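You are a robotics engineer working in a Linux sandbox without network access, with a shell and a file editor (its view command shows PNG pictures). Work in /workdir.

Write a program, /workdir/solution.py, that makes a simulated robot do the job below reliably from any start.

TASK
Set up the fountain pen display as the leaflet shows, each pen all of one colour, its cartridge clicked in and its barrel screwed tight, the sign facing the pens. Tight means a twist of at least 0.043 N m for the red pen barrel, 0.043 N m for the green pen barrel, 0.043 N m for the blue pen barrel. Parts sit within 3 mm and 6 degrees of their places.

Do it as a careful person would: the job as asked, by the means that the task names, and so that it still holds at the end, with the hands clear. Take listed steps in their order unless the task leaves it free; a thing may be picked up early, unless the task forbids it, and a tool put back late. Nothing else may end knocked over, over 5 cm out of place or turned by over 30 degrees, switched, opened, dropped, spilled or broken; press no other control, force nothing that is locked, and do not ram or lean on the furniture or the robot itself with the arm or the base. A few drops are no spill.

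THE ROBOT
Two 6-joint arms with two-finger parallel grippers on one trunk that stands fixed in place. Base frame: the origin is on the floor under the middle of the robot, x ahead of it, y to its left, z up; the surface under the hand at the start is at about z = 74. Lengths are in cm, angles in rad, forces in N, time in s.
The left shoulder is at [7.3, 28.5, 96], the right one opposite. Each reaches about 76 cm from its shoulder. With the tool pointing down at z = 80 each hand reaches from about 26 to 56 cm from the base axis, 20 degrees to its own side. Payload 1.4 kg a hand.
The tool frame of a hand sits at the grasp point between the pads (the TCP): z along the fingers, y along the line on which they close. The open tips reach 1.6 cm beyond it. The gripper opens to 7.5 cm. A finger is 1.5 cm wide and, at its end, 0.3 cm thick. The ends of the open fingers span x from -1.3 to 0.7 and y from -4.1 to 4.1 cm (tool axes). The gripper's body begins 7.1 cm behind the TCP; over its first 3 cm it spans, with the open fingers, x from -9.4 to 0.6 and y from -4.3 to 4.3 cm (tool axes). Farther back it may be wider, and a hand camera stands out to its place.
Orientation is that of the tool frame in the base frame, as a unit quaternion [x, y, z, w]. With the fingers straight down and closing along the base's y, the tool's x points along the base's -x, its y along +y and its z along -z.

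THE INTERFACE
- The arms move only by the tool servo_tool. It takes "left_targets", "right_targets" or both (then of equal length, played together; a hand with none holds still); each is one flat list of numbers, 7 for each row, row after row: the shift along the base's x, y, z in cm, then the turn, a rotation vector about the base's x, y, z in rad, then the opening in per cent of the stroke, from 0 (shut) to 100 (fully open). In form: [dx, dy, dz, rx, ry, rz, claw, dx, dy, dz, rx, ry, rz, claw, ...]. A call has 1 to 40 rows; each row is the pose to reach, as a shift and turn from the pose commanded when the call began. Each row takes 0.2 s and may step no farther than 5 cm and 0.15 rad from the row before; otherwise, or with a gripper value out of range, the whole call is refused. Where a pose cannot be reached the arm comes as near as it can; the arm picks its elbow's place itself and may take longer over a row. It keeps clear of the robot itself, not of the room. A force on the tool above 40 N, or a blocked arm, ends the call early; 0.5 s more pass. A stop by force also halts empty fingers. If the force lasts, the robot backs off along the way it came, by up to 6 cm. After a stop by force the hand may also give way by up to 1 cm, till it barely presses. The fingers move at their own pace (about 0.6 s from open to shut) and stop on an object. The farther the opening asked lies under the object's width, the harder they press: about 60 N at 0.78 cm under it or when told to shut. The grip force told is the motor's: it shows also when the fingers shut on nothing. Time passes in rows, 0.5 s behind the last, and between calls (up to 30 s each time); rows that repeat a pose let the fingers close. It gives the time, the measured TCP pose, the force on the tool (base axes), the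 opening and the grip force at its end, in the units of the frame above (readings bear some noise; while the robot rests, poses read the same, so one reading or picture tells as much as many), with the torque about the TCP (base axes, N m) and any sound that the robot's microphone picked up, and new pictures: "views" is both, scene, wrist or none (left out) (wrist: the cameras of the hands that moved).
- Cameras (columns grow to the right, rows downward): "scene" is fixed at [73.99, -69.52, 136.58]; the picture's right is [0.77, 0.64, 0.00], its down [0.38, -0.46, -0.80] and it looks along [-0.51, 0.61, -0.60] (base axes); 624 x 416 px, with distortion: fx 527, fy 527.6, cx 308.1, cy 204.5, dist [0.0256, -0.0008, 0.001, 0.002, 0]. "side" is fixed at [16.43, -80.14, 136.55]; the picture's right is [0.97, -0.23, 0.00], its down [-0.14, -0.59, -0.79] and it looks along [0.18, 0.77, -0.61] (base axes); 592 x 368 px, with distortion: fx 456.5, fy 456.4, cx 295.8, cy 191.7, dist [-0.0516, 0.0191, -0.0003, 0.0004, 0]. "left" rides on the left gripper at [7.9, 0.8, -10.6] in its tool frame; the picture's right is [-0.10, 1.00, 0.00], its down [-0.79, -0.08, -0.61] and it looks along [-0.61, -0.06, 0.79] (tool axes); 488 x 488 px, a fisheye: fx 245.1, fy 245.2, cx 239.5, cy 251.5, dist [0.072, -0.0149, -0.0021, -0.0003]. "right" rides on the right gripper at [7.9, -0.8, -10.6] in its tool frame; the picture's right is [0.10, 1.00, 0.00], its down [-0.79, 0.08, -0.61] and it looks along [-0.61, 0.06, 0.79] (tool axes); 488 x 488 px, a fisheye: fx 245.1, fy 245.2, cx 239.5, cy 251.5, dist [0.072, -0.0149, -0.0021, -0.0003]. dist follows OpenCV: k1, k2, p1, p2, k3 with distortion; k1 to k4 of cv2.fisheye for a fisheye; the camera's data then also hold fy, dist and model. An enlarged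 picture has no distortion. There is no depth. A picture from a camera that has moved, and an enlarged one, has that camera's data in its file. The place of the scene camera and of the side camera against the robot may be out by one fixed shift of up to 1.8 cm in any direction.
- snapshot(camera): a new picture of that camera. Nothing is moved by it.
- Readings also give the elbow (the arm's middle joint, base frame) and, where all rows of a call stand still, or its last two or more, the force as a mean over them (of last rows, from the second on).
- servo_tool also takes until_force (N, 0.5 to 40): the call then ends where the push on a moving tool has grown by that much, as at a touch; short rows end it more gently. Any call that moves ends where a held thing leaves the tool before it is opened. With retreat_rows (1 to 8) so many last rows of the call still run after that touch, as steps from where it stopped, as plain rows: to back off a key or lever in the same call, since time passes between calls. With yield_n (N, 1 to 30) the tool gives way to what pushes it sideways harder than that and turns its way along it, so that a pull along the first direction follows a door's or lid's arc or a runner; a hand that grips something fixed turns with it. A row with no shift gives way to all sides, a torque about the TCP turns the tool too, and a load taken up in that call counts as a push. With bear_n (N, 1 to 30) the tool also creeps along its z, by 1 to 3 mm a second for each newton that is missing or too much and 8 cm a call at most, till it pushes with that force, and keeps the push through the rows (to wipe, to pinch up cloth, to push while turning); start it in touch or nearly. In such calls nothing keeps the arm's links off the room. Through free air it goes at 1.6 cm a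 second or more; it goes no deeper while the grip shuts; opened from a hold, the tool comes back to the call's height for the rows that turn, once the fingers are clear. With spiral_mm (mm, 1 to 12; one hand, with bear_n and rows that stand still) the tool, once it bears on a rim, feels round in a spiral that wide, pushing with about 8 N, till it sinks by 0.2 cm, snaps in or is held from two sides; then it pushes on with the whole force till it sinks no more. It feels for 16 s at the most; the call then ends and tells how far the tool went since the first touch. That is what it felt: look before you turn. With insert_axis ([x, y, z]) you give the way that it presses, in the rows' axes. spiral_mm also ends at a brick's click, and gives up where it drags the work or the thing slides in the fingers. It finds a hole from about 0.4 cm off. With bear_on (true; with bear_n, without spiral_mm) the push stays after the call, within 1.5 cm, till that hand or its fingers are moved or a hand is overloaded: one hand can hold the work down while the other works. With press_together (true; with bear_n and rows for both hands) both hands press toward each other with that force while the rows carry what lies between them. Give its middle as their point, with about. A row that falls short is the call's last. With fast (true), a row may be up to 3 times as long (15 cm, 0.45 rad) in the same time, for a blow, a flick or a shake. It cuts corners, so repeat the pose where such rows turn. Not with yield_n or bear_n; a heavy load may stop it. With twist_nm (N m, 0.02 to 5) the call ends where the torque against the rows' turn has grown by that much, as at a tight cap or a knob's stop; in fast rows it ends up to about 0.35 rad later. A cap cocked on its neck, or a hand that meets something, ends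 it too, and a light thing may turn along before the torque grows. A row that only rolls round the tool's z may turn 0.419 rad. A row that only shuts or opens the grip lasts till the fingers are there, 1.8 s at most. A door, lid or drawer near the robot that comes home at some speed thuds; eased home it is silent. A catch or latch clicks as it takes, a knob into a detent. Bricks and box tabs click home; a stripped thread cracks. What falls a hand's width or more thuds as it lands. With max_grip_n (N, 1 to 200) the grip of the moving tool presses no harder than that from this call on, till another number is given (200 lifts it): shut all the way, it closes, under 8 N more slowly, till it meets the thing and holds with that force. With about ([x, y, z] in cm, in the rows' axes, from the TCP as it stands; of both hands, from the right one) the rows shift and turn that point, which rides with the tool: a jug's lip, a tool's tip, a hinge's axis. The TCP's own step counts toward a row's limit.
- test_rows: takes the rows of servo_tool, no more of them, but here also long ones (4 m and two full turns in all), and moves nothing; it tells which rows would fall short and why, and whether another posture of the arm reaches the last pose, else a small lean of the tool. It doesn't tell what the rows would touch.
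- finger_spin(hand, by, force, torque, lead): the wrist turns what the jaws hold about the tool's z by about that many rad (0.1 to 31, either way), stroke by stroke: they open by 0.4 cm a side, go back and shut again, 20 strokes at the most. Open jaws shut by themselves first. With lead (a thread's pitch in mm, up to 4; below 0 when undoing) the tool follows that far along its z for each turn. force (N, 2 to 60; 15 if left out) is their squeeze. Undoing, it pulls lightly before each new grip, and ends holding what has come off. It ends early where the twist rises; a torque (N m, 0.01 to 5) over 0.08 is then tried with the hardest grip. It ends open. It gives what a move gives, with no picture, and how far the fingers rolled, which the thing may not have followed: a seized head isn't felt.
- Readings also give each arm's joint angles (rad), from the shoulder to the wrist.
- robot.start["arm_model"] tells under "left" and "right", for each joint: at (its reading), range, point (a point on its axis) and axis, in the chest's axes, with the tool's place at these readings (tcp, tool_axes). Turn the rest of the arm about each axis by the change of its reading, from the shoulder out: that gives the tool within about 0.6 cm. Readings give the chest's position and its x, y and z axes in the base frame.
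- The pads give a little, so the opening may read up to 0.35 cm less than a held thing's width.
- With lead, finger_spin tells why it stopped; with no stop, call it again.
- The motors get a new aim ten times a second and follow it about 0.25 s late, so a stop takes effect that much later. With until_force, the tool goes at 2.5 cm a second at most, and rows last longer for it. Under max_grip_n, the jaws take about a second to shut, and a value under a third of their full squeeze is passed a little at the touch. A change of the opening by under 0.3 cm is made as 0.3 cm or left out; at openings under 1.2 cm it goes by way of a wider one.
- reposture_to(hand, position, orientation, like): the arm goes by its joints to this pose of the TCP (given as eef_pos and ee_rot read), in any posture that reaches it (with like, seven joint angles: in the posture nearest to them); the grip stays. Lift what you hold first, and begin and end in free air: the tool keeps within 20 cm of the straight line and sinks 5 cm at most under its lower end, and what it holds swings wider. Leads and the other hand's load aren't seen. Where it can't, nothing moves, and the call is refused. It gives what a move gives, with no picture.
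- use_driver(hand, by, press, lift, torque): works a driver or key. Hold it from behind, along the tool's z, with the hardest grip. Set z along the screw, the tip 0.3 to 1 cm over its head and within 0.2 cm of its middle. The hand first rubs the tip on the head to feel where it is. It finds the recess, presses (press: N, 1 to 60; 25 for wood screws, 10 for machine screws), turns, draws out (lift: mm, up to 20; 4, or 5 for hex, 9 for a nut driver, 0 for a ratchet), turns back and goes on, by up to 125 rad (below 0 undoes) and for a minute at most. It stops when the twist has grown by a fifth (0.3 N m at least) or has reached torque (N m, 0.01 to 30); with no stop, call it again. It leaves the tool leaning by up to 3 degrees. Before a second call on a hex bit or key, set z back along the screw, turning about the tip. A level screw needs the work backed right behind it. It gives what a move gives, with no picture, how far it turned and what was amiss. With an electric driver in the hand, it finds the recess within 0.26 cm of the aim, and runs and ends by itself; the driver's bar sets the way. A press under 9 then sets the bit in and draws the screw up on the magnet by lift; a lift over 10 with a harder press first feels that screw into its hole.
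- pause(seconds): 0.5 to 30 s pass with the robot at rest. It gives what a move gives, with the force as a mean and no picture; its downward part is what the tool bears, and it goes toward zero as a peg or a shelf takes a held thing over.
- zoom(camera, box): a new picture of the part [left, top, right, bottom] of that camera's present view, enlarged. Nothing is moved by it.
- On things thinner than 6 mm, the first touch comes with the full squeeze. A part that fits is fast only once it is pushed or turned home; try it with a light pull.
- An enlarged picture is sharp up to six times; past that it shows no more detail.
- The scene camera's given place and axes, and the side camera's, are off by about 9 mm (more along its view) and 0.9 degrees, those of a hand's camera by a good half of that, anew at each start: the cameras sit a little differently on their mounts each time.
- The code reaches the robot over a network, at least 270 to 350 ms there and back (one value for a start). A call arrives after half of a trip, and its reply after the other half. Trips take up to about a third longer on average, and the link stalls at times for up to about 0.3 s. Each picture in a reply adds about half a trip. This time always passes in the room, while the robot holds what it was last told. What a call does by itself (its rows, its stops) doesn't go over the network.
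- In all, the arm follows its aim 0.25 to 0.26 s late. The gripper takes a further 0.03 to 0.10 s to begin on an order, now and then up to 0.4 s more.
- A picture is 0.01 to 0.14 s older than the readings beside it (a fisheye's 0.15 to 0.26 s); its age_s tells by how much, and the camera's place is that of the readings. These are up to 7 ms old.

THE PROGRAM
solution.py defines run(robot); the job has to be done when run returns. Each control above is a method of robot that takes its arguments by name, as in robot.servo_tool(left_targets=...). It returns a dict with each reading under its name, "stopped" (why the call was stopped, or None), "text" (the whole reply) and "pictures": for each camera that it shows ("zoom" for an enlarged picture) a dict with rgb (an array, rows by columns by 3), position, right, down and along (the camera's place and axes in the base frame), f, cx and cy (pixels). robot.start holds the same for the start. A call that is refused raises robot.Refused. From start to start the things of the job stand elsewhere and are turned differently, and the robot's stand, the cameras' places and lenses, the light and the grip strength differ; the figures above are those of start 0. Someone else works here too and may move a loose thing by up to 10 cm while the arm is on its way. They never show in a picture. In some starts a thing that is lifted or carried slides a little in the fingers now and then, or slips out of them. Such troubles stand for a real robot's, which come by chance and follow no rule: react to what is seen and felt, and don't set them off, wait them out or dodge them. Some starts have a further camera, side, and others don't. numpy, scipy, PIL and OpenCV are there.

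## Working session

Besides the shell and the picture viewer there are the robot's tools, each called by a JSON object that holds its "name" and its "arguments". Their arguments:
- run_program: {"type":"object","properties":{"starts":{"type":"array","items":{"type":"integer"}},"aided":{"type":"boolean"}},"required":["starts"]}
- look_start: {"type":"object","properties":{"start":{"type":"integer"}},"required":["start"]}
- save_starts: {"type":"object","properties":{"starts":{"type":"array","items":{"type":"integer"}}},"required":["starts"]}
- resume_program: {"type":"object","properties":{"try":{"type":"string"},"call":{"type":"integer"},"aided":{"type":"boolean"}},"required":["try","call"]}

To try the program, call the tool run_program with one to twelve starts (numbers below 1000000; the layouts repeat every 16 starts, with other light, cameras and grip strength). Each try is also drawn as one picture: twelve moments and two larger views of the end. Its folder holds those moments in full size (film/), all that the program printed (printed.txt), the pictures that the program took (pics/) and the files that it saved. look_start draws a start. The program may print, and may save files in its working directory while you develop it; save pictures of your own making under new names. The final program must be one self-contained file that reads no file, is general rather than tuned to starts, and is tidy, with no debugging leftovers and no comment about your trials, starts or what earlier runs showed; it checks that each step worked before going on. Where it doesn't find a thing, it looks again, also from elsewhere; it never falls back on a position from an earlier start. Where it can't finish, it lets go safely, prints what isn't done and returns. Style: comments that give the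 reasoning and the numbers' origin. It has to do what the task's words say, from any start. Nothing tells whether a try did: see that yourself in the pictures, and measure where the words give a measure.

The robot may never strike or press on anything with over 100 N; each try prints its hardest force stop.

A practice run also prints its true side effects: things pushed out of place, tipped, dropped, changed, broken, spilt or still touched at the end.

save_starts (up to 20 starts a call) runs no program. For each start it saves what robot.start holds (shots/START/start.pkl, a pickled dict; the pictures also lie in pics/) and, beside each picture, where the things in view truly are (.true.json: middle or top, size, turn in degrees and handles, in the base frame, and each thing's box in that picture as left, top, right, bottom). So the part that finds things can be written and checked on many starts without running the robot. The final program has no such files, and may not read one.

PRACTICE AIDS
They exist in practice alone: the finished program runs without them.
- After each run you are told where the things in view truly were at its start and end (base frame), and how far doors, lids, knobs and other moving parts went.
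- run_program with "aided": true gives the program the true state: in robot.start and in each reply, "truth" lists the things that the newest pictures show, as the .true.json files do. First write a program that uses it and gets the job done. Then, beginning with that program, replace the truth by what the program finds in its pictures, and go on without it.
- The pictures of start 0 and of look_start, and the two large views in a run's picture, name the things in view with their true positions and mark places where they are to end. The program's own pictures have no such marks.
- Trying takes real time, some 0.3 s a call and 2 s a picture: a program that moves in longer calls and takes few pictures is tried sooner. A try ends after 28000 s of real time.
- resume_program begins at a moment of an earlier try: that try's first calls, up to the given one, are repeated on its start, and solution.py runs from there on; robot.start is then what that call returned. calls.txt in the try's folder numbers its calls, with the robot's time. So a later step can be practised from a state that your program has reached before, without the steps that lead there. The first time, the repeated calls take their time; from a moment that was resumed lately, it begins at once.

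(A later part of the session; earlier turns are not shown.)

```bash
cd /workdir && cat src/85_job.py
```

```text
# ----------------------------------------------------------------------------------------------
# The job, in the leaflet's order: nib units, cartridges, barrels, then the sign and the ink.
# ----------------------------------------------------------------------------------------------


class Job(Hands):
    def __init__(self, robot):
        super().__init__(robot)
        self.done = []

    def stages(self):
        """The far pens come first, so that no hand has to reach over a finished one."""
        world = self.world
        colours = sorted(COLOURS, key=lambda colour: -min(
            norm(world.nibs[colour].seats()[0][:3, 3] - arm.chain.base[:3, 3]) for arm in world.arms))
        stages = [[parts[colour] for colour in colours] for parts in (world.nibs, world.cartridges, world.barrels)]
        # A nib unit that is hard to get at waits till the others are out of the way.
        stages[0].sort(key=lambda nib: not nib.known or self.planner.hardship(nib) > HARD)
        return stages + [[world.sign], [world.bottle]]

    def inspect(self, arm, part, height=0.0):
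        """See that a part sits in its place, `height` over its seat. Returns by how much it leans.

        One camera cannot tell a shift along its line of sight. But in the mouth of its seat a part
        has next to no room sideways, which leaves only its height to be judged.
        """
        world, seat = self.world, part.seat @ shift(z=height) @ spin(2, 2 * math.pi * part.turned / part.fold)
        world.put(part, part.base, seat, carried(shift(z=-part.close_fit), variances(0.04, 0.04, 0.4, 0.025, 0.025, 0.03)))
        if isinstance(part, Sign):
            self.look_from_afar(part)
        self.sight(arm, part, True)
        if not part.sits(height):
            raise Trouble(f"the {part.name} does not sit right")
        lean = lean_of(part.pose())
        world.put(part, part.base, seat, variances(0.02, 0.02, 0.02, 0.01, 0.01, 0.03))
        return lean

    def press_in(self, arm, part):
        self.push_home(arm, part)
        grip = Grip(inv(part.node.value), arm.gap, 0)
        self.world.attach(part, part.base)
        self.let_go(arm)
        self.rise(arm, part)
        # Let go at a lean, the sign stays against a wall of its slot, with its middle 2 mm aside.
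        # Pinched upright once more, it stands on its edge.
        if self.inspect(arm, part) > 2.5 * DEG and isinstance(part, Sign):
            self.reach_for(arm, part, grip, grip.width + 1.6)
            arm.grip(0, 10)
            self.let_go(arm)
            self.rise(arm, part)
            self.inspect(arm, part)
        # One that has twice taken more than its catch can need had snapped in unheard.
        if isinstance(part, Cartridge) and not part.clicked and part.pressed < 2:
            raise Trouble(f"the {part.name} does not click in")

    def install(self, part):
        """Take a part on from wherever it has got to."""
        if not part.known:
            raise OutOfReach(f"cannot find the {part.name}")
        there = part.parent is part.base and not part.lies() and norm(part.offset()) < part.entry + 0.5
        if there and not isinstance(part, Rod) and part.sits():
            return
        if not (there and isinstance(part, Rod)):
            arm = self.fetch(part)
            self.set_in(arm, part)
            self.press_in(arm, part)
        elif not (isinstance(part, Barrel) and part.offset()[2] < 0.3):
            # It is not lifted again, as it may already hold on to what it stands in.
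            plan = self.planner.fetching(part)
            if plan is None:
                raise OutOfReach(f"no hand can get at the {part.name}")
            arm, _, grip, _ = plan
            self.reach_for(*plan)
            self.shut_on(arm, part, grip)
            self.settle(arm, part)
            self.press_in(arm, part)
        if isinstance(part, Barrel):
            self.inspect(self.screw(part), part, -part.THREAD)

    def back_off(self, arm):
        """Get a hand out of whatever it was at, opening it first if it holds nothing."""
        arm.read(self.world.robot.pause(seconds=0.5))
        if arm.held is not None and (arm.gap < 0.15 or arm.held.parent is not arm):
            if arm.held.parent is arm:
                self.world.attach(arm.held, None)
            arm.held = None
        # Lifted, a cartridge or barrel that has gone in would take the nib unit along.
        if isinstance(arm.held, Tube) and arm.held.sunk():
            self.world.attach(arm.held, arm.held.base)
            arm.held = None
        if arm.held is None and arm.opening == 0:
            arm.grip(arm.gap + 1.2)
        # What it seemed to sag may have been a push from something in its way.
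        here, arm.sag = arm.pose(), np.zeros(6)
        up, back = shift(z=5) @ here, here @ shift(z=-5)
        ways = [up, back] if here[2, 3] < TABLE + 18 and self.world.other(arm).held is None else [back, shift(z=3) @ back]
        for goal in ways + [shift(z=2.5) @ here @ shift(z=-2.5), up, shift(x=3) @ up]:
            if arm.solve(goal)[1] > 0 and arm.can_follow(arm.line(goal)):
                return arm.move(goal, 0.5)

    def free_hands(self, keep=None):
        """Draw both hands back, and put down what they hold except `keep`."""
        for arm in sorted(self.world.arms, key=lambda arm: arm.held is not None):
            if not self.parked(arm):
                self.back_off(arm)
        for arm in self.world.arms:
            if arm.held not in (None, keep):
                self.lay_down(arm)

    def recover(self, part, attempt):
        """After a trouble: free the hands, and find out anew where the blocks and the part are."""
        world = self.world
        # A fresh grip may help, but a cartridge that is put down may roll, and the sign would fall flat.
        regrip = attempt == {Nib: 2, Barrel: 3, Bottle: 3, Cartridge: 4}.get(type(part))
        self.free_hands(None if regrip else part)
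        for block in world.blocks():
            self.track(block)
        if attempt == 3:
            for arm in world.arms:
                arm.unsettle(0.5)
                self.calibrate(arm)
        if part.parent in world.arms:
            self.check_hold(part.parent)
        else:
            # A part that no search has found may still be where it was last seen, unless that is in mid-air.
            part.known = part.middle()[2] > TABLE + 0.1
            rests = part.parent is not None or part.corners()[:, 2].min() < TABLE + 1
            if not (part.known and rests and self.sees(part) or self.stands(part)):
                self.find([part])

    def try_to(self, step, *arguments):
        """Do a step. Returns the trouble that it ran into, if any."""
        try:
            step(*arguments)
        except (Trouble, self.world.robot.Refused, np.linalg.LinAlgError) as trouble:
            print(f"Trouble: {trouble}.")
            return trouble
        return None

    def persist(self, part):
        """Install a part, unless it is done or what must go in before it is not."""
        if part in self.done or not set(self.planner.bases(part)[1:]) <= {self.world.stand, *self.done}:
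            return
        for attempt in range(7):
            trouble = attempt and self.try_to(self.recover, part, attempt) or self.try_to(self.install, part)
            if trouble is None:
                self.done.append(part)
            if trouble is None or attempt and isinstance(trouble, OutOfReach):
                break
        self.planner.tried.clear()
        if trouble is not None:
            self.try_to(self.free_hands)

    def review(self):
        """See once more that nothing has been knocked out of its place since, and mend it if so."""
        world = self.world
        self.track(world.stand)
        for part in (*world.barrels.values(), world.sign, world.bottle):
            if part in self.done and not (self.seen_anyhow(part) or self.sees(part)):
                self.done.remove(part)
                self.find([part])
                self.persist(part)

    def work(self):
        world = self.world
        if all(self.try_to(self.survey) for _ in range(3)):
            return
        for stage in self.stages():
            # A part may get free, or in reach, once the others of its stage are out of the way.
            for part in stage * 2:
                self.persist(part)
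            for part in stage:
                # Only the sign itself can be left to bar the way to a nib unit.
                if isinstance(part, Nib) and part not in self.done and norm(part.middle() - world.sign.middle()) < 16:
                    self.persist(world.sign)
                    self.persist(part)
        self.try_to(self.review)


def run(robot):
    job = Job(robot)
    job.work()
    for arm in job.world.arms:
        if arm.held is not None:
            job.try_to(job.lay_down, arm)
        job.try_to(job.park, arm)
    left = [thing.name for thing in job.world.things if isinstance(thing, Part) and thing not in job.done]
    print("Not done: " + ", ".join(left) + "." if left else "The display is set up.")
```

```bash
cd /workdir && cat src/60_world.py src/35_belief.py
```

```text
# ----------------------------------------------------------------------------------------------
# The world as the robot believes it to be, and looking at it.
# ----------------------------------------------------------------------------------------------


def table_hull(shades):
    """Where the table is in a view from above. It is convex: outside the hull of its colour is floor."""
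    green = cv2.erode((shades == SHADES.index("table")).astype(np.uint8), np.ones((5, 5)))
    _, labels, stats, _ = cv2.connectedComponentsWithStats(green)
    if len(stats) < 2:
        return green
    large = 1 + np.flatnonzero(stats[1:, 4] > 0.08 * stats[1:, 4].max())
    hull = cv2.convexHull(cv2.findNonZero(np.isin(labels, large).astype(np.uint8)))
    return cv2.fillConvexPoly(np.zeros_like(green), hull, 1)


class FixedCamera:
    def __init__(self, robot, name, belief):
        self.name, self.lens = name, View(robot.start["pictures"][name])
        self.mount = belief.add(self.lens.told, variances(1.2, 1.2, 1.7, 0.014, 0.014, 0.014))

    def camera(self):
        return self.mount.value

    def camera_nodes(self):
        return [self.mount]


class World:
    AREA = (14, 84, -62, 62)  # the part of the table that the arms can get at: x and y, from and to

    def __init__(self, robot):
        self.robot, self.belief = robot, Belief()
        self.arms = [Arm(robot, side, self.belief) for side in ("left", "right")]
        self.fixed = [FixedCamera(robot, name, self.belief) for name in ("scene", "side")
                      if name in robot.start["pictures"]]
        self.stand, self.leaflet = Stand("stand"), Leaflet("leaflet")
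        self.nib_holder, self.barrel_holder = NibHolder("nib holder"), BarrelHolder("barrel holder")
        self.sign, self.bottle = Sign("sign"), Bottle("bottle")
        self.nibs, self.cartridges, self.barrels = ({c: kind(c) for c in COLOURS} for kind in (Nib, Cartridge, Barrel))
        self.things = [self.stand, self.nib_holder, self.barrel_holder, self.leaflet, self.sign, self.bottle,
                       *self.nibs.values(), *self.cartridges.values(), *self.barrels.values()]
        for thing in self.things:
            thing.node = self.belief.add(HERE, np.eye(6))
        self.sign.base = self.bottle.base = self.stand
        for colour, nib in self.nibs.items():
            nib.base, nib.seat = self.stand, shift(*Stand.SOCKETS[colour], -Nib.clear)
            self.cartridges[colour].base = self.barrels[colour].base = nib
        self.table_colour = {}
        for eye in self.arms + self.fixed:
            self.prepare(eye, eye.lens)
            self.table_colour[eye] = self.sample_table(eye, eye.lens)
        top = np.max([table_hull(self.from_above(eye, eye.lens, 0, 0.5)[2]) for eye in self.fixed], axis=0)
        self.edge_map = 0.5 * cv2.distanceTransform(np.pad(top[1:-1, 1:-1], 1), cv2.DIST_L2, 3)

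    def inland(self, x, y):
        """How far places lie inside the table's edge."""
        rows, columns = self.edge_map.shape
        return self.edge_map[np.clip(2 * (y - self.AREA[2]), 0, rows - 1).astype(int),
                             np.clip(2 * (x - self.AREA[0]), 0, columns - 1).astype(int)]

    def other(self, arm):
        return self.arms[1 - self.arms.index(arm)]

    def blocks(self):
        return [block for block in (self.stand, self.nib_holder, self.barrel_holder) if block.known]

    def known(self, but=()):
        return [thing for thing in self.things if thing.known and thing not in but]

    def put(self, thing, parent, T, spread):
        """Take a thing to be at T in its parent's frame, whatever was believed before."""
        thing.parent, thing.known = parent, True
        self.belief.reset(thing.node, T, spread)

    def attach(self, thing, parent):
        """From now on a thing moves with this parent (None for the table)."""
        if parent is None:
            self.belief.restate(thing.node, thing.pose, thing.nodes())
        else:
            self.belief.restate(thing.node, lambda: inv(parent.pose()) @ thing.pose(), thing.nodes() + parent.nodes())
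        thing.parent = parent

    def turn_round(self, thing):
        self.belief.restate(thing.node, lambda: thing.node.value @ thing.reversed, [thing.node])

    def sample_table(self, eye, view):
        """The table's colour in a camera: the median of what is greenish where the table must be."""
        grid = np.array([(x, y, TABLE) for x in range(30, 64, 2) for y in range(-44, 45, 2)])
        uv = view.pixels(apply(inv(eye.camera()), grid))
        rgb = view.sample(uv[view.shows(uv)])
        greenish = rgb[(rgb[:, 1] > 1.12 * rgb[:, 0]) & (rgb[:, 1] > rgb[:, 2])]
        return np.median(greenish if len(greenish) > 20 else rgb, axis=0)

    def prepare(self, eye, view, holder=None):
        """Mark what the robot hides in a picture. The arm that holds what is looked at may well
        be behind it: its hand is left to cover(), and of the rest only the nearer pieces count."""
        into = inv(eye.camera())
        view.hidden[:] = 0
        for arm in self.arms:
            hand, limbs = arm.hulls()
            doubt = math.sqrt(np.trace(self.belief.predict(
                lambda: inv(eye.camera()) @ arm.pose(), eye.camera_nodes() + arm.nodes())[1][:3, :3]))
            if arm is eye or arm is not holder:
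                view.hide([apply(into, corners) for corners in hand], 0.05 + min(doubt, 1.0))
            if arm is not eye:
                far = norm(apply(into, arm.pose()[:3, 3])) + 4 if arm is holder else np.inf
                limbs = [apply(into, corners) for corners in limbs]
                view.hide([corners for corners in limbs if norm(corners.mean(axis=0)) < far], min(doubt, 1.0))

    def picture(self, eye, points=None, margin=1.0):
        """A new picture, enlarged to show these points if any are given."""
        if points is None:
            view = View(self.robot.snapshot(camera=eye.name)["pictures"][eye.name])
        else:
            P, size = apply(inv(eye.camera()), points), eye.lens.size
            uv = np.clip(eye.lens.pixels(P), 0, size)
            span = np.ptp(uv, axis=0) + 2 * margin * eye.lens.f / np.linalg.norm(P, axis=1).mean()
            half = size * np.clip((span / size).max(), 1 / 6, 0.7) / 2
            middle = np.clip((uv.min(axis=0) + uv.max(axis=0)) / 2, half, size - half)
            box = [int(v) for v in np.r_[middle - half, middle + half]]
            view = View(self.robot.zoom(camera=eye.name, box=box)["pictures"]["zoom"])
        if eye in self.arms:
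            eye.note_picture(view)
        return view

    def cover(self, thing, T):
        """A test of which points of a thing at T the other things hide."""
        boxes = [(inv(T) @ B, low, high) for other in self.known([thing]) for B, low, high in other.placed_boxes()
                 if other is not thing.parent or isinstance(thing, Part)]
        if thing.known and thing.parent in self.arms:
            boxes += [(inv(thing.node.value), hull.min(axis=0), hull.max(axis=0)) for hull in hand_hulls(thing.parent.gap)]
        return lambda points, eye: Boxes(boxes).hide(points, eye, 0.04) if boxes else np.zeros(len(points), bool)

    def expect(self, eye, thing):
        """A thing's pose in a camera's frame, and its covariance."""
        T, spread = self.belief.predict(lambda: inv(eye.camera()) @ thing.pose(), eye.camera_nodes() + thing.nodes())
        return T, spread + Belief.FLOOR

    def learn(self, eye, thing, fit):
        self.belief.update(lambda: inv(eye.camera()) @ thing.pose(), eye.camera_nodes() + thing.nodes(), fit)

    def fit(self, eye, view, thing, widen):
        """Fit a thing where it is expected; with `widen`, also nearby in case it has shifted."""
        (T, spread), cover = self.expect(eye, thing), self.cover(thing, thing.pose())
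        fit = fit_outline(view, thing.outline, T, spread, hidden=cover)
        if widen and fit.seen >= 14 and fit.agree < 0.8:
            if isinstance(thing, Rod) and not isinstance(thing.parent, Thing):
                # From afar, one end of a rod looks much like the other.
                self.turn_round(thing)
                other = fit_outline(view, thing.outline, *self.expect(eye, thing), hidden=self.cover(thing, thing.pose()))
                if other.seen >= 0.6 * fit.seen and other.agree > max(fit.agree + 0.2, 0.75):
                    return other
                self.turn_round(thing)
            before = self.belief.P.copy()
            # The hand that reaches for the sign sees it edge on, and is no judge of how it has swivelled.
            if not (isinstance(thing, Sign) and {eye, thing.parent} == set(self.arms)):
                self.belief.loosen(thing.node, thing.play(0.5))
            # Near the end of its reach, an arm can as well be a centimetre from where it is taken to be.
            for arm in self.arms:
                if (thing in self.blocks()) if arm is eye else (thing.parent is arm and fit.agree < 0.5):
                    self.belief.loosen(arm.drift, variances(*4 * arm.DRIFT))
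            spread = self.expect(eye, thing)[1]
            wider = max((fit_outline(view, thing.outline, T, spread, guess, 0.35, cover)
                         for guess in likely_poses(view, thing.outline, T, spread, cover)), key=lambda f: f.score)
            if wider.seen >= 14 and wider.agree > max(fit.agree + 0.12, 0.66):
                return wider
            self.belief.P = before
        return fit

    def observe(self, eye, view, thing, least=0.6, widen=True):
        """Learn from a picture where a thing is. True if it is seen, False if it should show and
        does not, None if too little of it could show."""
        self.prepare(eye, view, thing.parent)
        fit = self.fit(eye, view, thing, widen)
        if fit.seen < 14:
            return None
        # Past the fingers that hold it by its end, a hand's own camera misjudges a nib unit's turn.
        if (isinstance(thing, Nib) and fit.agree > 0.5 and thing.parent is not self.stand
                and not (thing.parent is eye and thing.held_by_end())):
            cover = self.cover(thing, thing.pose())
            roll = thing.roll_in(view, fit.T, cover)
            if roll is not None:
                self.belief.loosen(thing.node, variances(0, 0, 0, 0, 0, roll / 2))
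                self.learn(eye, thing, Fit(fit.T, np.eye(6)[5:] / 0.02, np.array([roll / 0.02])))
                fit = fit_outline(view, thing.outline, *self.expect(eye, thing), fit.T @ spin(2, roll), hidden=cover)
        if fit.agree < least:
            return False
        self.learn(eye, thing, fit)
        return True

    def touch(self, part, height):
        """Learn that a part rests this high over its seat."""
        def read():
            return inv(part.place()) @ part.pose()
        T = read()
        self.belief.update(read, part.nodes() + part.base.nodes(),
                           Fit(T, np.eye(6)[2:3] / 0.06, np.array([(height - T[2, 3]) / 0.06])))

    def see_fingers(self, arm, view):
        """The fingers in the hand's own picture tell how its camera is mounted."""
        def read():
            return inv(arm.mount.value)
        T, spread = self.belief.predict(read, [arm.mount])
        view.hidden[:] = 0
        edges, spread = finger_edges(arm.gap), spread + Belief.FLOOR
        fit, unsure = fit_outline(view, lambda eye: edges, T, spread), np.trace(spread[:3, :3]) > 0.5
        # At first the camera may be two centimetres out, and a fit to one finger alone must not be believed.
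        if unsure and fit.agree < 0.85:
            fit = max((fit_outline(view, lambda eye: edges, T, spread, guess, 0.5)
                       for guess in likely_poses(view, lambda eye: edges, T, spread)), key=lambda f: f.score)
        if fit.agree > 0.8 and fit.seen > 60 if unsure else fit.agree > 0.6:
            self.belief.update(read, [arm.mount], fit)

    def from_above(self, eye, view, height, grain):
        """A grid over the table at some height, and the shade that the picture shows at each point."""
        x0, x1, y0, y1 = self.AREA
        x, y = np.meshgrid(np.arange(x0, x1, grain), np.arange(y0, y1, grain))
        uv = view.pixels(apply(inv(eye.camera()), np.stack([x, y, np.full(x.shape, TABLE + height)], -1)))
        return x, y, view.shades(uv, self.table_colour[eye])

    def candidates(self, eye, view, thing, count, block=None):
        """The likeliest places and turns of a thing on the table, or on a block, from its patches."""
        self.prepare(eye, view)
        view.hide([apply(inv(eye.camera()) @ T, box_corners(low, high)) for other in self.known([thing, block])
                   for T, low, high in other.placed_boxes()], 0.1)
        x, y, shades = self.from_above(eye, view, top_of(block) - TABLE + thing.plane, thing.grain)
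        self.prepare(eye, view)
        if block is None:
            unseen = cv2.dilate(table_hull(shades), np.ones((5, 5))) == 0
        else:
            unseen = Boxes(block.placed_boxes()).distance(np.stack([x, y, np.full(x.shape, top_of(block))], -1)) > 2
        unseen |= shades == SHADES.index("unseen")
        layers = {shade: np.where(unseen, 0.7 if shade == "table" else 0.2, shades == SHADES.index(shade))
                  .astype(np.float32) for shade, _, _ in thing.patches}
        size = math.ceil(1.2 * np.abs([area for _, _, area in thing.patches]).max() / thing.grain) + 3
        u, v = np.meshgrid(*[np.arange(-size, size + 1) * thing.grain] * 2)
        best, best_yaw = np.full(x.shape, -9, np.float32), np.zeros(x.shape)
        for yaw in thing.yaws:
            a, b = u * math.cos(yaw) + v * math.sin(yaw), v * math.cos(yaw) - u * math.sin(yaw)
            kernels = dict.fromkeys(layers, 0.0)
            for shade, weight, (a0, a1, b0, b1) in thing.patches:
                inside = (a >= a0) & (a <= a1) & (b >= b0) & (b <= b1)
                kernels[shade] = kernels[shade] + weight * inside / inside.sum()
            score = sum(cv2.filter2D(layers[shade], -1, kernel.astype(np.float32)) for shade, kernel in kernels.items())
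            best_yaw[score > best] = yaw
            best = np.maximum(best, score)
        found = []
        while len(found) < count and best.max() > 0.33:
            k = np.unravel_index(best.argmax(), best.shape)
            found.append((x[k], y[k], best_yaw[k], float(best[k])))
            best[np.hypot(x - x[k], y - y[k]) < 0.45 * size * thing.grain] = -9
        return found

    def marked(self, eye, view, thing, T):
        """The share of a thing's visible marks that have their shade, when it is at T in the camera's frame."""
        if not thing.marks:
            return 1.0
        shades = view.shades(view.pixels(apply(T, [point for point, _ in thing.marks])), self.table_colour[eye])
        hits = [SHADES[k] in allowed for k, (_, allowed) in zip(shades, thing.marks) if SHADES[k] != "unseen"]
        return float(np.mean(hits)) if hits else 0.0

    def search(self, eye, view, thing, least, block=None):
        """Look for a thing anywhere on the table, or on a block. Its best fit, or None."""
        camera = self.belief.predict(eye.camera, eye.camera_nodes())[1]
        into, places, best = inv(eye.camera()), self.candidates(eye, view, thing, 3, block), Fit(HERE)

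        def resting(place, turned, aside=(0, 0)):
            return shift(*aside, top_of(block) - TABLE) @ thing.resting(*place[:2], place[2] + turned)

        def better(T, reach):
            spread = thing.doubt(T, 2.0, 0.2) + carried(into @ T, camera) + Belief.FLOOR
            fit = fit_outline(view, thing.outline, into @ T, spread, None, reach, self.cover(thing, T))
            good = fit.agree > least and fit.score > best.score and self.marked(eye, view, thing, fit.T) >= 0.5
            return fit if good else best

        # The patches place a thing only roughly, so the fit starts from several sides of that,
        # and then from where the outline already lies well.
        for k in range(7):
            aside = (k > 0) * thing.reach * np.array([math.cos(2.1 * k + k // 4), math.sin(2.1 * k + k // 4)])
            for place, turned in itertools.product(places, thing.turns):
                if best.agree < 0.9 and (k == 0 or place[3] > 0.6 * places[0][3]):
                    best = better(resting(place, turned, aside), thing.reach)
        for place, turned in itertools.product(places[:1], thing.turns):
            if best.agree < 0.85:
                T = resting(place, turned)
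                for guess in likely_poses(view, thing.outline, into @ T, thing.doubt(T, thing.reach, 0.15), self.cover(thing, T)):
                    best = better(eye.camera() @ guess, 0.35)
        if best.count and math.pi in thing.turns:
            best = better(eye.camera() @ best.T @ thing.reversed, thing.reach / 2)
        return best if best.count > 20 else None

    def surprise(self, eye, thing, fit):
        return self.belief.surprise(lambda: inv(eye.camera()) @ thing.pose(), eye.camera_nodes() + thing.nodes(), fit)

    def locate(self, eye, view, thing, block=None):
        """Search for a thing and take it to be where it is found, unless that is inside another."""
        fit = self.search(eye, view, thing, thing.sure, block)
        if fit is None:
            return False
        T, (_, low, high) = shift(z=top_of(block) - TABLE) @ thing.settled(eye.camera() @ fit.T), thing.boxes[0]
        others = [box for other in self.known([thing]) if other.block() is not thing for box in other.placed_boxes()]
        if others and Boxes(others).distance(apply(T, np.add(low, high) / 2)) < np.subtract(high, low).min() / 2 - 1:
            return False
        self.put(thing, None, T, thing.doubt(T, 10, 0.5))
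        self.learn(eye, thing, fit)
        if block is not None:
            self.attach(thing, block)
        return True


# ----------------------------------------------------------------------------------------------
# One Kalman filter holds everything that is uncertain: the errors of the joints, the cameras'
# places and the things' poses. So a picture of a known thing also corrects the arm that took it.
# ----------------------------------------------------------------------------------------------


class Node:
    """Six numbers in the filter: a pose, or an error for each joint."""

    def __init__(self, value, at):
        self.value, self.at = value, slice(at, at + 6)

    def stepped(self, step):
        return nudge(self.value, step) if self.value.ndim == 2 else self.value + step


class Belief:
    # No outline or lens model is better than this (cm, rad).
    FLOOR = variances(0.012, 0.012, 0.012, 0.002, 0.002, 0.002)

    def __init__(self):
        self.nodes, self.P = [], np.zeros((0, 0))

    def add(self, value, spread):
        self.nodes.append(Node(value, len(self.P)))
        self.P = np.pad(self.P, (0, 6))
        self.reset(self.nodes[-1], value, spread)
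        return self.nodes[-1]

    def reset(self, node, value, spread):
        node.value = value
        self.loosen(node, spread, 0.0)

    def loosen(self, node, spread, keep=1.0):
        """Add doubt, after keeping only a part of the old."""
        self.P[node.at] *= keep
        self.P[:, node.at] *= keep
        self.P[node.at, node.at] += spread

    def slopes(self, read, nodes):
        """The pose that read() gives, and how it steps with each number of the filter."""
        T, H = read(), np.zeros((6, len(self.P)))
        for node in set(nodes):
            value = node.value
            for k, step in enumerate(1e-5 * np.eye(6)):
                node.value = node.stepped(step)
                H[:, node.at.start + k] = gap_between(T, read()) / 1e-5
                node.value = value
        return T, H

    def predict(self, read, nodes):
        T, H = self.slopes(read, nodes)
        return T, H @ self.P @ H.T

    def restate(self, node, read, nodes):
        """Let a node stand for the pose that read() gives, keeping what is known about it."""
        node.value, H = self.slopes(read, nodes)
        cross = H @ self.P
        self.P[node.at], self.P[:, node.at] = cross, cross.T
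        self.P[node.at, node.at] = cross @ H.T

    def surprise(self, read, nodes, fit):
        """How far a fit lies from what is expected, in standard deviations."""
        T, spread = self.predict(read, nodes)
        miss = fit.rest - fit.rows @ gap_between(fit.T, T)
        return math.sqrt(miss @ np.linalg.solve(fit.rows @ (spread + self.FLOOR) @ fit.rows.T + np.eye(len(miss)), miss))

    def update(self, read, nodes, fit):
        noise = np.eye(len(fit.rows)) + fit.rows @ self.FLOOR @ fit.rows.T
        before, total = [node.value for node in self.nodes], np.zeros(len(self.P))
        # The first errors are several degrees, too much for one linear step.
        for _ in range(4):
            T, H = self.slopes(read, nodes)
            H = fit.rows @ H
            gain = np.linalg.solve(H @ self.P @ H.T + noise, H @ self.P).T
            last, total = total, gain @ (fit.rest - fit.rows @ gap_between(fit.T, T) + H @ total)
            for node, value in zip(self.nodes, before):
                node.value = value
                node.value = node.stepped(total[node.at])
            if np.abs((total - last).reshape(-1, 6)[:, 3:]).max() < 0.01:
                break
        self.P -= gain @ H @ self.P
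        self.P = (self.P + self.P.T) / 2
```

```bash
cd /workdir && cat src/50_arm.py src/20_kin.py
```

```text
# ----------------------------------------------------------------------------------------------
# An arm: moving it exactly in spite of soft joints, and knowing where its hand truly is.
# ----------------------------------------------------------------------------------------------


class Trouble(Exception):
    """A step did not go as planned; the job looks again and tries anew."""


class OutOfReach(Trouble):
    """Trying anew is of no use till something else has been moved."""


class Arm:
    # Measured on the joints: stiffness (N m / rad), the lag by sliding friction, and the play
    # between motor and link (rad).
    STIFFNESS = np.array([80, 80, 80, 10, 10, 10.0])
    FRICTION = np.array([4, 8, 5, 5, 6, 5]) * 1e-3
    PLAY = np.array([3, 0.5, 2.5, 2.5, 2, 0.5]) * 1e-3
    # What the readings miss beyond a fixed offset drifts with the posture, by about this much.
    DRIFT = np.array([2, 3, 3, 4, 3, 3]) * 1e-3
    # Measured with the cameras: the joints read up to 8 degrees off. The readings make up for most
    # of that as if the arm's foot stood up to 2 cm aside, but by no more than 0.13 rad in any joint.
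    ERRORS = (variances(*np.array([2, 2, 2, 3.5, 2.5, 4]) * DEG), variances(1.1, 0.7, 0.6, 0.01, 0.016, 0.012),
              0.15 ** 2 + variances(*[0.05] * 6))

    def __init__(self, robot, side, belief):
        self.robot, self.name, self.belief = robot, side, belief
        self.chain = Chain(robot.start, side)
        self.lens = View(robot.start["pictures"][side])
        self.q = (np.array(robot.start["arm_model"][side]["at"])[Chain.JOINTS] - self.chain.zero) * self.chain.sign
        self.told_mount = inv(self.chain.fk(self.q)) @ self.lens.told
        self.offset, self.foot, self.cap = (belief.add(np.zeros(6), spread) for spread in self.ERRORS)
        self.drift = belief.add(np.zeros(6), variances(*self.DRIFT))
        self.mount = belief.add(self.told_mount, variances(0.45, 0.45, 0.9, 0.007, 0.007, 0.007))
        self.aim, self.sag, self.heading, self.slack = self.q.copy(), np.zeros(6), np.zeros(6), np.zeros(6)
        self.gap = self.opening = STROKE
        self.held, self.reply, self.adrift = None, robot.start, False

    # Where it is.

    def error(self, q):
        """How far the links stand off the readings q."""
        fixed = self.offset.value
        back = self.chain.carry(q + fixed, self.foot.value - np.r_[np.zeros(5), fixed[0]])
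        excess = np.abs(back / (0.13 * np.exp(self.cap.value))).max(axis=-1, keepdims=True)
        return fixed + self.drift.value + back / np.maximum(excess, 1)

    def unsettle(self, share):
        """Doubt what has been learnt about the joints again, by a share of the first doubt."""
        for node, spread in zip((self.offset, self.foot, self.cap), self.ERRORS):
            self.belief.loosen(node, share ** 2 * spread)

    def readings(self, angles, rounds=8):
        """What the motors read when the links stand at these angles."""
        q = angles - self.offset.value
        for _ in range(rounds):
            q = angles - self.error(q)
        return q

    def angles(self):
        return self.q + self.slack + self.error(self.q)

    def pose(self):
        return self.chain.fk(self.angles())

    def camera(self):
        return self.pose() @ self.mount.value

    def nodes(self):
        return [self.offset, self.foot, self.cap, self.drift]

    def camera_nodes(self):
        return self.nodes() + [self.mount]

    def solve(self, T):
        """The links' true angles for tool poses, and the room left to their and the motors' limits."""
        angles = self.chain.ik(T)
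        return angles, np.minimum(self.chain.room(angles) + 0.03, self.chain.room(self.readings(angles, 2)))

    def balls(self, angles, gap, load=None):
        """The centres and radii of the balls that fill the hand with its load, then the limbs."""
        frames = self.chain.frames(angles)
        groups = [(frames[6], hand_balls(gap) if load is None else np.vstack([load, hand_balls(gap)]))]
        groups += [(frames[k], np.array(LIMBS[k])) for k in (3, 2, 1)]
        return (np.concatenate([apply(T, b[:, :3]) for T, b in groups], axis=-2),
                np.concatenate([b[:, 3] for _, b in groups]))

    def hulls(self):
        centres, radii = self.balls(self.angles(), self.gap)
        cube = box_corners((-0.8,) * 3, (0.8,) * 3)
        count = 5 + sum(map(len, LIMBS.values()))
        return ([apply(self.pose(), corners) for corners in hand_hulls(self.gap)],
                [c + r * cube for c, r in zip(centres[-count:], radii[-count:])])

    def read(self, reply):
        """The joint readings are noisy but the tool's place is not, so that place corrects them."""
        q = (np.array(reply[self.name + "_joint angles"])[Chain.JOINTS] - self.chain.zero) * self.chain.sign
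        place = self.chain.fk(q)[:3, 3]
        J = self.chain.jacobian(q, place)[:3]
        self.q = q + J.T @ np.linalg.solve(J @ J.T + 25 * np.eye(3), reply[self.name + "_eef_pos"] - place)
        self.gap, self.reply = reply[self.name + "_finger_gap"], reply

    def note_picture(self, view):
        self.q = self.chain.ik(view.told @ inv(self.told_mount))

    # Moving it.

    def rows(self, aims):
        start, rows, turn = self.chain.fk(self.aim), [], np.zeros(3)
        for T in self.chain.fk(aims):
            # Past half a turn the rotation vector has to go on growing, not flip over.
            short = rotvec(T[:3, :3] @ start[:3, :3].T)
            turn = short if norm(short - turn) < 3 else short - 2 * math.pi * unit(short)
            rows += [*(T[:3, 3] - start[:3, 3]), *turn, 100 * self.opening / STROKE]
        return {self.name + "_targets": [float(v) for v in rows]}

    def send(self, aims, **options):
        """Play the motors' aims, one a row. Any stop but an asked-for one on twist is a trouble."""
        for first in range(0, len(aims), 40):
            chunk, before = np.array(aims[first:first + 40]), self.q
            self.read(self.robot.servo_tool(**self.rows(chunk), **options))
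            self.aim, stopped, text = chunk[-1], self.reply["stopped"], self.reply["text"]
            self.age(np.abs(self.q - before).max())
            if isinstance(self.held, Cartridge) and re.search(r"heard:.*(snap|click)", text):
                self.held.clicked = True
            if stopped:
                self.take_stock()
                if "twist_nm" in options and "torque" in stopped:
                    return
                raise Trouble(f"the {self.name} arm did not get there: {stopped}")
            # A row that falls short is the call's last. Stretched out, the arm falls a few degrees
            # short even of where it stands, which does no harm.
            short = re.search(r"\(row (\d+):.*short by ([\d.]+) cm and ([\d.]+) rad", text)
            if short and (np.abs(chunk[int(short[1]) - 1] - self.aim).max() > 0.02
                          or float(short[2]) > 0.5 or float(short[3]) > 0.12):
                self.take_stock()
                raise Trouble(f"the {self.name} arm has no room")

    def take_stock(self):
        """After a stop the robot counts its rows from about where the arm stands."""
        self.aim, self.sag, self.adrift = self.q, np.zeros(6), True

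    def anchor(self, angles):
        """Make that count exact again, by naming the pose of a posture that the arm has just reached."""
        aim = self.readings(angles)
        T = self.chain.fk(aim)
        try:
            self.read(self.robot.reposture_to(hand=self.name, position=T[:3, 3].tolist(),
                                              orientation=Rotation.from_matrix(T[:3, :3]).as_quat().tolist(),
                                              like=list(self.reply[self.name + "_joint angles"])))
        except self.robot.Refused:
            return
        self.aim, self.sag, self.adrift = aim, np.zeros(6), False
        if self.reply["stopped"]:
            self.take_stock()

    def age(self, moved):
        keep = math.exp(-moved / 0.8 - (0.02 if moved > 0.003 else 0.001))
        self.drift.value = self.drift.value * keep
        self.belief.loosen(self.drift, variances(*self.DRIFT) * (1 - keep ** 2), keep)
        self.belief.loosen(self.cap, variances(*[0.03] * 6) * (1 - keep ** 2))
        if self.held is not None:
            self.belief.loosen(self.held.node, variances(0.005, 0.002, 0.005, 0.0005, 0.001, 0.0005))

    def follow(self, path, push=0.0, free=True, **options):
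        """Take the links along a path of true angles, one point a row.

        Each motor is aimed ahead by its friction and play. `push` is a further aim (for each row
        or for all) that makes the hand press. Only a free move tells how the arm sags.
        """
        last, aims = self.angles(), []
        push = np.broadcast_to(push, (len(path), 6))
        for angles, extra in zip(path, push):
            step = angles - last
            self.heading = np.where(np.abs(step) > 4e-4, np.sign(step), self.heading)
            self.slack = np.where(np.abs(step) > 4e-4, -self.heading * self.PLAY, self.slack)
            aims.append(self.readings(angles - self.slack) + self.heading * self.FRICTION + self.sag + extra)
            last = angles
        travelled = np.abs(np.diff(np.vstack([self.angles(), path]), axis=0)).sum(axis=0)
        self.send(self.spaced(aims), **options)
        if free:
            self.sag += np.where(travelled > 0.012, 0.7 * np.clip(last - self.angles(), -0.025, 0.025), 0)

    def spaced(self, aims):
        """Put in rows wherever a step would pass the servo's limit of 5 cm and 0.15 rad."""
        out = [self.aim]
        for aim in aims:
            step, last = np.abs(gap_between(self.chain.fk(out[-1]), self.chain.fk(aim))), out[-1]
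            n = 1 + int(max(norm(step[:3]) / 4.2, norm(step[3:]) / 0.125))
            out += [last + (aim - last) * k / n for k in range(1, n + 1)]
        return out[1:]

    def sweep(self, a, b):
        """A path by the joints that starts and ends gently, so that the servo cuts no corner."""
        length = np.linalg.norm(np.diff(self.chain.fk(np.linspace(a, b, 8))[:, :3, 3], axis=0), axis=1).sum()
        n = 2 + int(max(length / 2.8, np.abs(b - a).max() / 0.1))
        part = np.arange(1, n + 1) / n
        return a + np.outer(0.5 * part + 0.25 * (1 - np.cos(math.pi * part)), b - a)

    def line(self, goal, start=None, step=0.6):
        """A straight path of the tool, `step` cm a row."""
        start = self.pose() if start is None else start
        way = gap_between(start, goal)
        n = 1 + int(max(norm(way[:3]), 12 * norm(way[3:])) / step)
        path, room = self.solve(np.array([nudge(start, way * k / n) for k in range(1, n + 1)]))
        if room.min() < -0.05:
            raise Trouble(f"the {self.name} arm cannot reach along its way")
        return path

    def move(self, goal, step=0.6, free=True):
        self.follow(self.line(goal, step=step), free=free)

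    def come_down(self, goal, back, free=True):
        """Arrive at a pose from `back` (a shift) before it, with every joint sliding as it stops.

        A joint that has stuck jumps by some millimetres at the hand when it breaks loose, but
        one that slides stops within half a millimetre of where it did before. So a joint that
        would hardly move on the way in is first drawn back a little.
        """
        start = shift(*back) @ goal
        path = self.line(goal, start, 0.4)
        first = self.solve(start)[0]
        way = path[-1] - first
        swerve = np.where(way < -0.003, 1, -1) * np.maximum(0.014 - np.abs(way), 0)
        fade = np.clip(1 - np.arange(1, len(path) + 1) / max(1, len(path) - 1), 0, 1)
        lead = self.line(start, step=0.9)
        lead[-1] += swerve
        self.follow(np.vstack([lead, lead[-1:], path + np.outer(fade, swerve)]), free=free)

    def bend_for(self, force, point, angles=None):
        """The further aim with which the springy joints press with a force at a point."""
        J = self.chain.jacobian(self.angles() if angles is None else angles, point)
        return J[:3].T @ force / 100 / self.STIFFNESS

    def press(self, forces, point):
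        """Stay where the hand is and push down at a point, with one force for each row."""
        self.follow(np.tile(self.angles(), (len(forces), 1)), np.outer(forces, self.bend_for(-EZ, point)), False)

    def push_along(self, poses, forces, point, **options):
        """Go through tool poses, one a row, pressing at a point with a force for each."""
        path, room = self.solve(poses)
        if room.min() < -0.05:
            raise Trouble(f"the {self.name} arm cannot reach along its way")
        forces = np.broadcast_to(forces, (len(path), 3))
        self.follow(path, [self.bend_for(force, point, angles) for force, angles in zip(forces, path)], False, **options)

    def grip(self, opening, force=200):
        self.opening = float(np.clip(opening, 0, STROKE))
        self.send([self.aim] * (2 if opening > 0 else 4), max_grip_n=force)

    def can_follow(self, path):
        """Whether the robot's own guard lets the arm along a path."""
        aims = self.readings(path[::-1][::1 + len(path) // 40][::-1]) + self.sag
        return "fall short" not in self.robot.test_rows(**self.rows(aims))["text"]


# ----------------------------------------------------------------------------------------------
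# Kinematics. Joint angles are (yaw, shoulder, elbow, pitch, side, roll), the same way round for
# both arms. Every function takes one set of angles or poses, or a stack of them.
# ----------------------------------------------------------------------------------------------


class Chain:
    """One arm's links, measured off the robot's own arm model."""

    JOINTS = [0, 1, 3, 4, 5, 6]  # the model's third joint is a dummy
    AXES = [2, 1, 1, 1, 0, 2]

    def __init__(self, start, side):
        model = start["arm_model"][side]
        at, ends, point, axis = (np.array(model[k], float)[self.JOINTS] for k in ("at", "range", "point", "axis"))
        self.sign = np.array([axis[0, 2], 1, 1, 1, axis[0, 2], axis[0, 2]])
        self.zero = np.array([0, 0, 0, 0, math.pi / 2, 0])
        self.low, self.high = np.sort((ends.T - self.zero) * self.sign, axis=0)
        q = (at - self.zero) * self.sign
        ahead = np.array([math.cos(q[0]), math.sin(q[0]), 0])
        wrist = point[4] + axis[4] * np.dot(point[5] - point[4], axis[4])
        fore = point[3] - point[2]
        self.base = pose(Rotation.from_matrix(np.array(start["chest axes"]).T).as_matrix(),
                         start["chest position"]) @ shift(*point[0, :2], point[1, 2])
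        self.bend = math.atan2(fore @ ahead, fore[2]) - q[1] - q[2]
        self.out, self.upper, self.fore = (point[1] - point[0]) @ ahead, norm(point[2] - point[1]), norm(fore)
        self.neck = norm(wrist - point[3])
        self.tool = np.array(model["tool_axes"]) @ (np.array(model["tcp"]) - wrist)
        self.links = [np.eye(4), shift(x=self.out), shift(z=self.upper),
                      shift(self.fore * math.sin(self.bend), 0, self.fore * math.cos(self.bend)),
                      shift(z=self.neck), np.eye(4)]

    def frames(self, q):
        """The pose of each joint, and last that of the tool."""
        q, T, out = np.asarray(q, float), self.base, []
        for k, (link, axis) in enumerate(zip(self.links, self.AXES)):
            T = T @ link @ spin(axis, q[..., k])
            out.append(T)
        return out + [T @ shift(*self.tool)]

    def fk(self, q):
        return self.frames(q)[-1]

    def ik(self, T):
        """The angles (elbow up) for tool poses. Out of reach, the elbow is given as straight."""
        T = inv(self.base) @ T
        wrist = T[..., :3, 3] - T[..., :3, :3] @ self.tool
        yaw = np.arctan2(wrist[..., 1], wrist[..., 0])
        M = spin(2, -yaw) @ T
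        side = -np.arcsin(np.clip(M[..., 1, 2], -1, 1))
        pitch = np.arctan2(M[..., 0, 2], M[..., 2, 2]) % (2 * math.pi)
        roll = np.arctan2(M[..., 1, 0], M[..., 1, 1])
        r = np.hypot(wrist[..., 0], wrist[..., 1]) - self.out - self.neck * np.sin(pitch)
        z = wrist[..., 2] - self.neck * np.cos(pitch)
        cosine = (r * r + z * z - self.upper ** 2 - self.fore ** 2) / (2 * self.upper * self.fore)
        fold = np.arccos(np.clip(cosine, -1, 1))
        shoulder = np.arctan2(r, z) - np.arctan2(self.fore * np.sin(fold), self.upper + self.fore * np.cos(fold))
        elbow = fold - self.bend
        return np.stack([yaw, shoulder, elbow, pitch - shoulder - elbow, side, roll], -1)

    def room(self, q):
        """The least distance from a limit, in rad. A straight elbow is one too: near it the arm
        has no control along its length."""
        return np.minimum(np.minimum(q - self.low, self.high - q).min(axis=-1), 0.5 * (q[..., 2] + self.bend) - 0.12)

    def carry(self, q, step):
        """The change of the angles that moves the hand as a small step of the arm's foot would."""
        yaw, shoulder, elbow, wrist, side, _ = np.moveaxis(q, -1, 0)
        (up_r, up_z), (fore_r, fore_z), (neck_r, neck_z), (across, ahead) = (
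            (np.sin(a), np.cos(a)) for a in (shoulder, shoulder + elbow + self.bend, shoulder + elbow + wrist, yaw))
        r = self.out + self.upper * up_r + self.fore * fore_r + self.neck * neck_r
        z = self.upper * up_z + self.fore * fore_z + self.neck * neck_z
        (out, aside), (tip, nod) = ((x * ahead + y * across, y * ahead - x * across) for x, y in (step[:2], step[3:5]))
        slew = (aside - tip * z) / np.maximum(r, 5)
        roll = (tip * neck_r - slew * neck_z) / np.maximum(np.cos(side), 0.2)
        pitch = nod + roll * np.sin(side)
        dr, dz = out + nod * z - self.neck * neck_z * pitch, step[2] - nod * r + self.neck * neck_r * pitch
        lever = np.maximum(np.sin(elbow + self.bend), 0.05)
        upper, fore = (dr * fore_r + dz * fore_z) / (self.upper * lever), -(dr * up_r + dz * up_z) / (self.fore * lever)
        return np.stack([slew + step[5], upper, fore - upper, pitch - fore, tip * neck_z + slew * neck_r, roll], -1)

    def jacobian(self, q, point):
        """Motion of a point that rides on the tool (cm), and the tool's turn, for each joint."""
        frames = self.frames(q)
        axes = np.array([T[:3, axis] for T, axis in zip(frames, self.AXES)])
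        return np.vstack([np.cross(axes, point - np.array([T[:3, 3] for T in frames[:6]])).T, axes.T])
```

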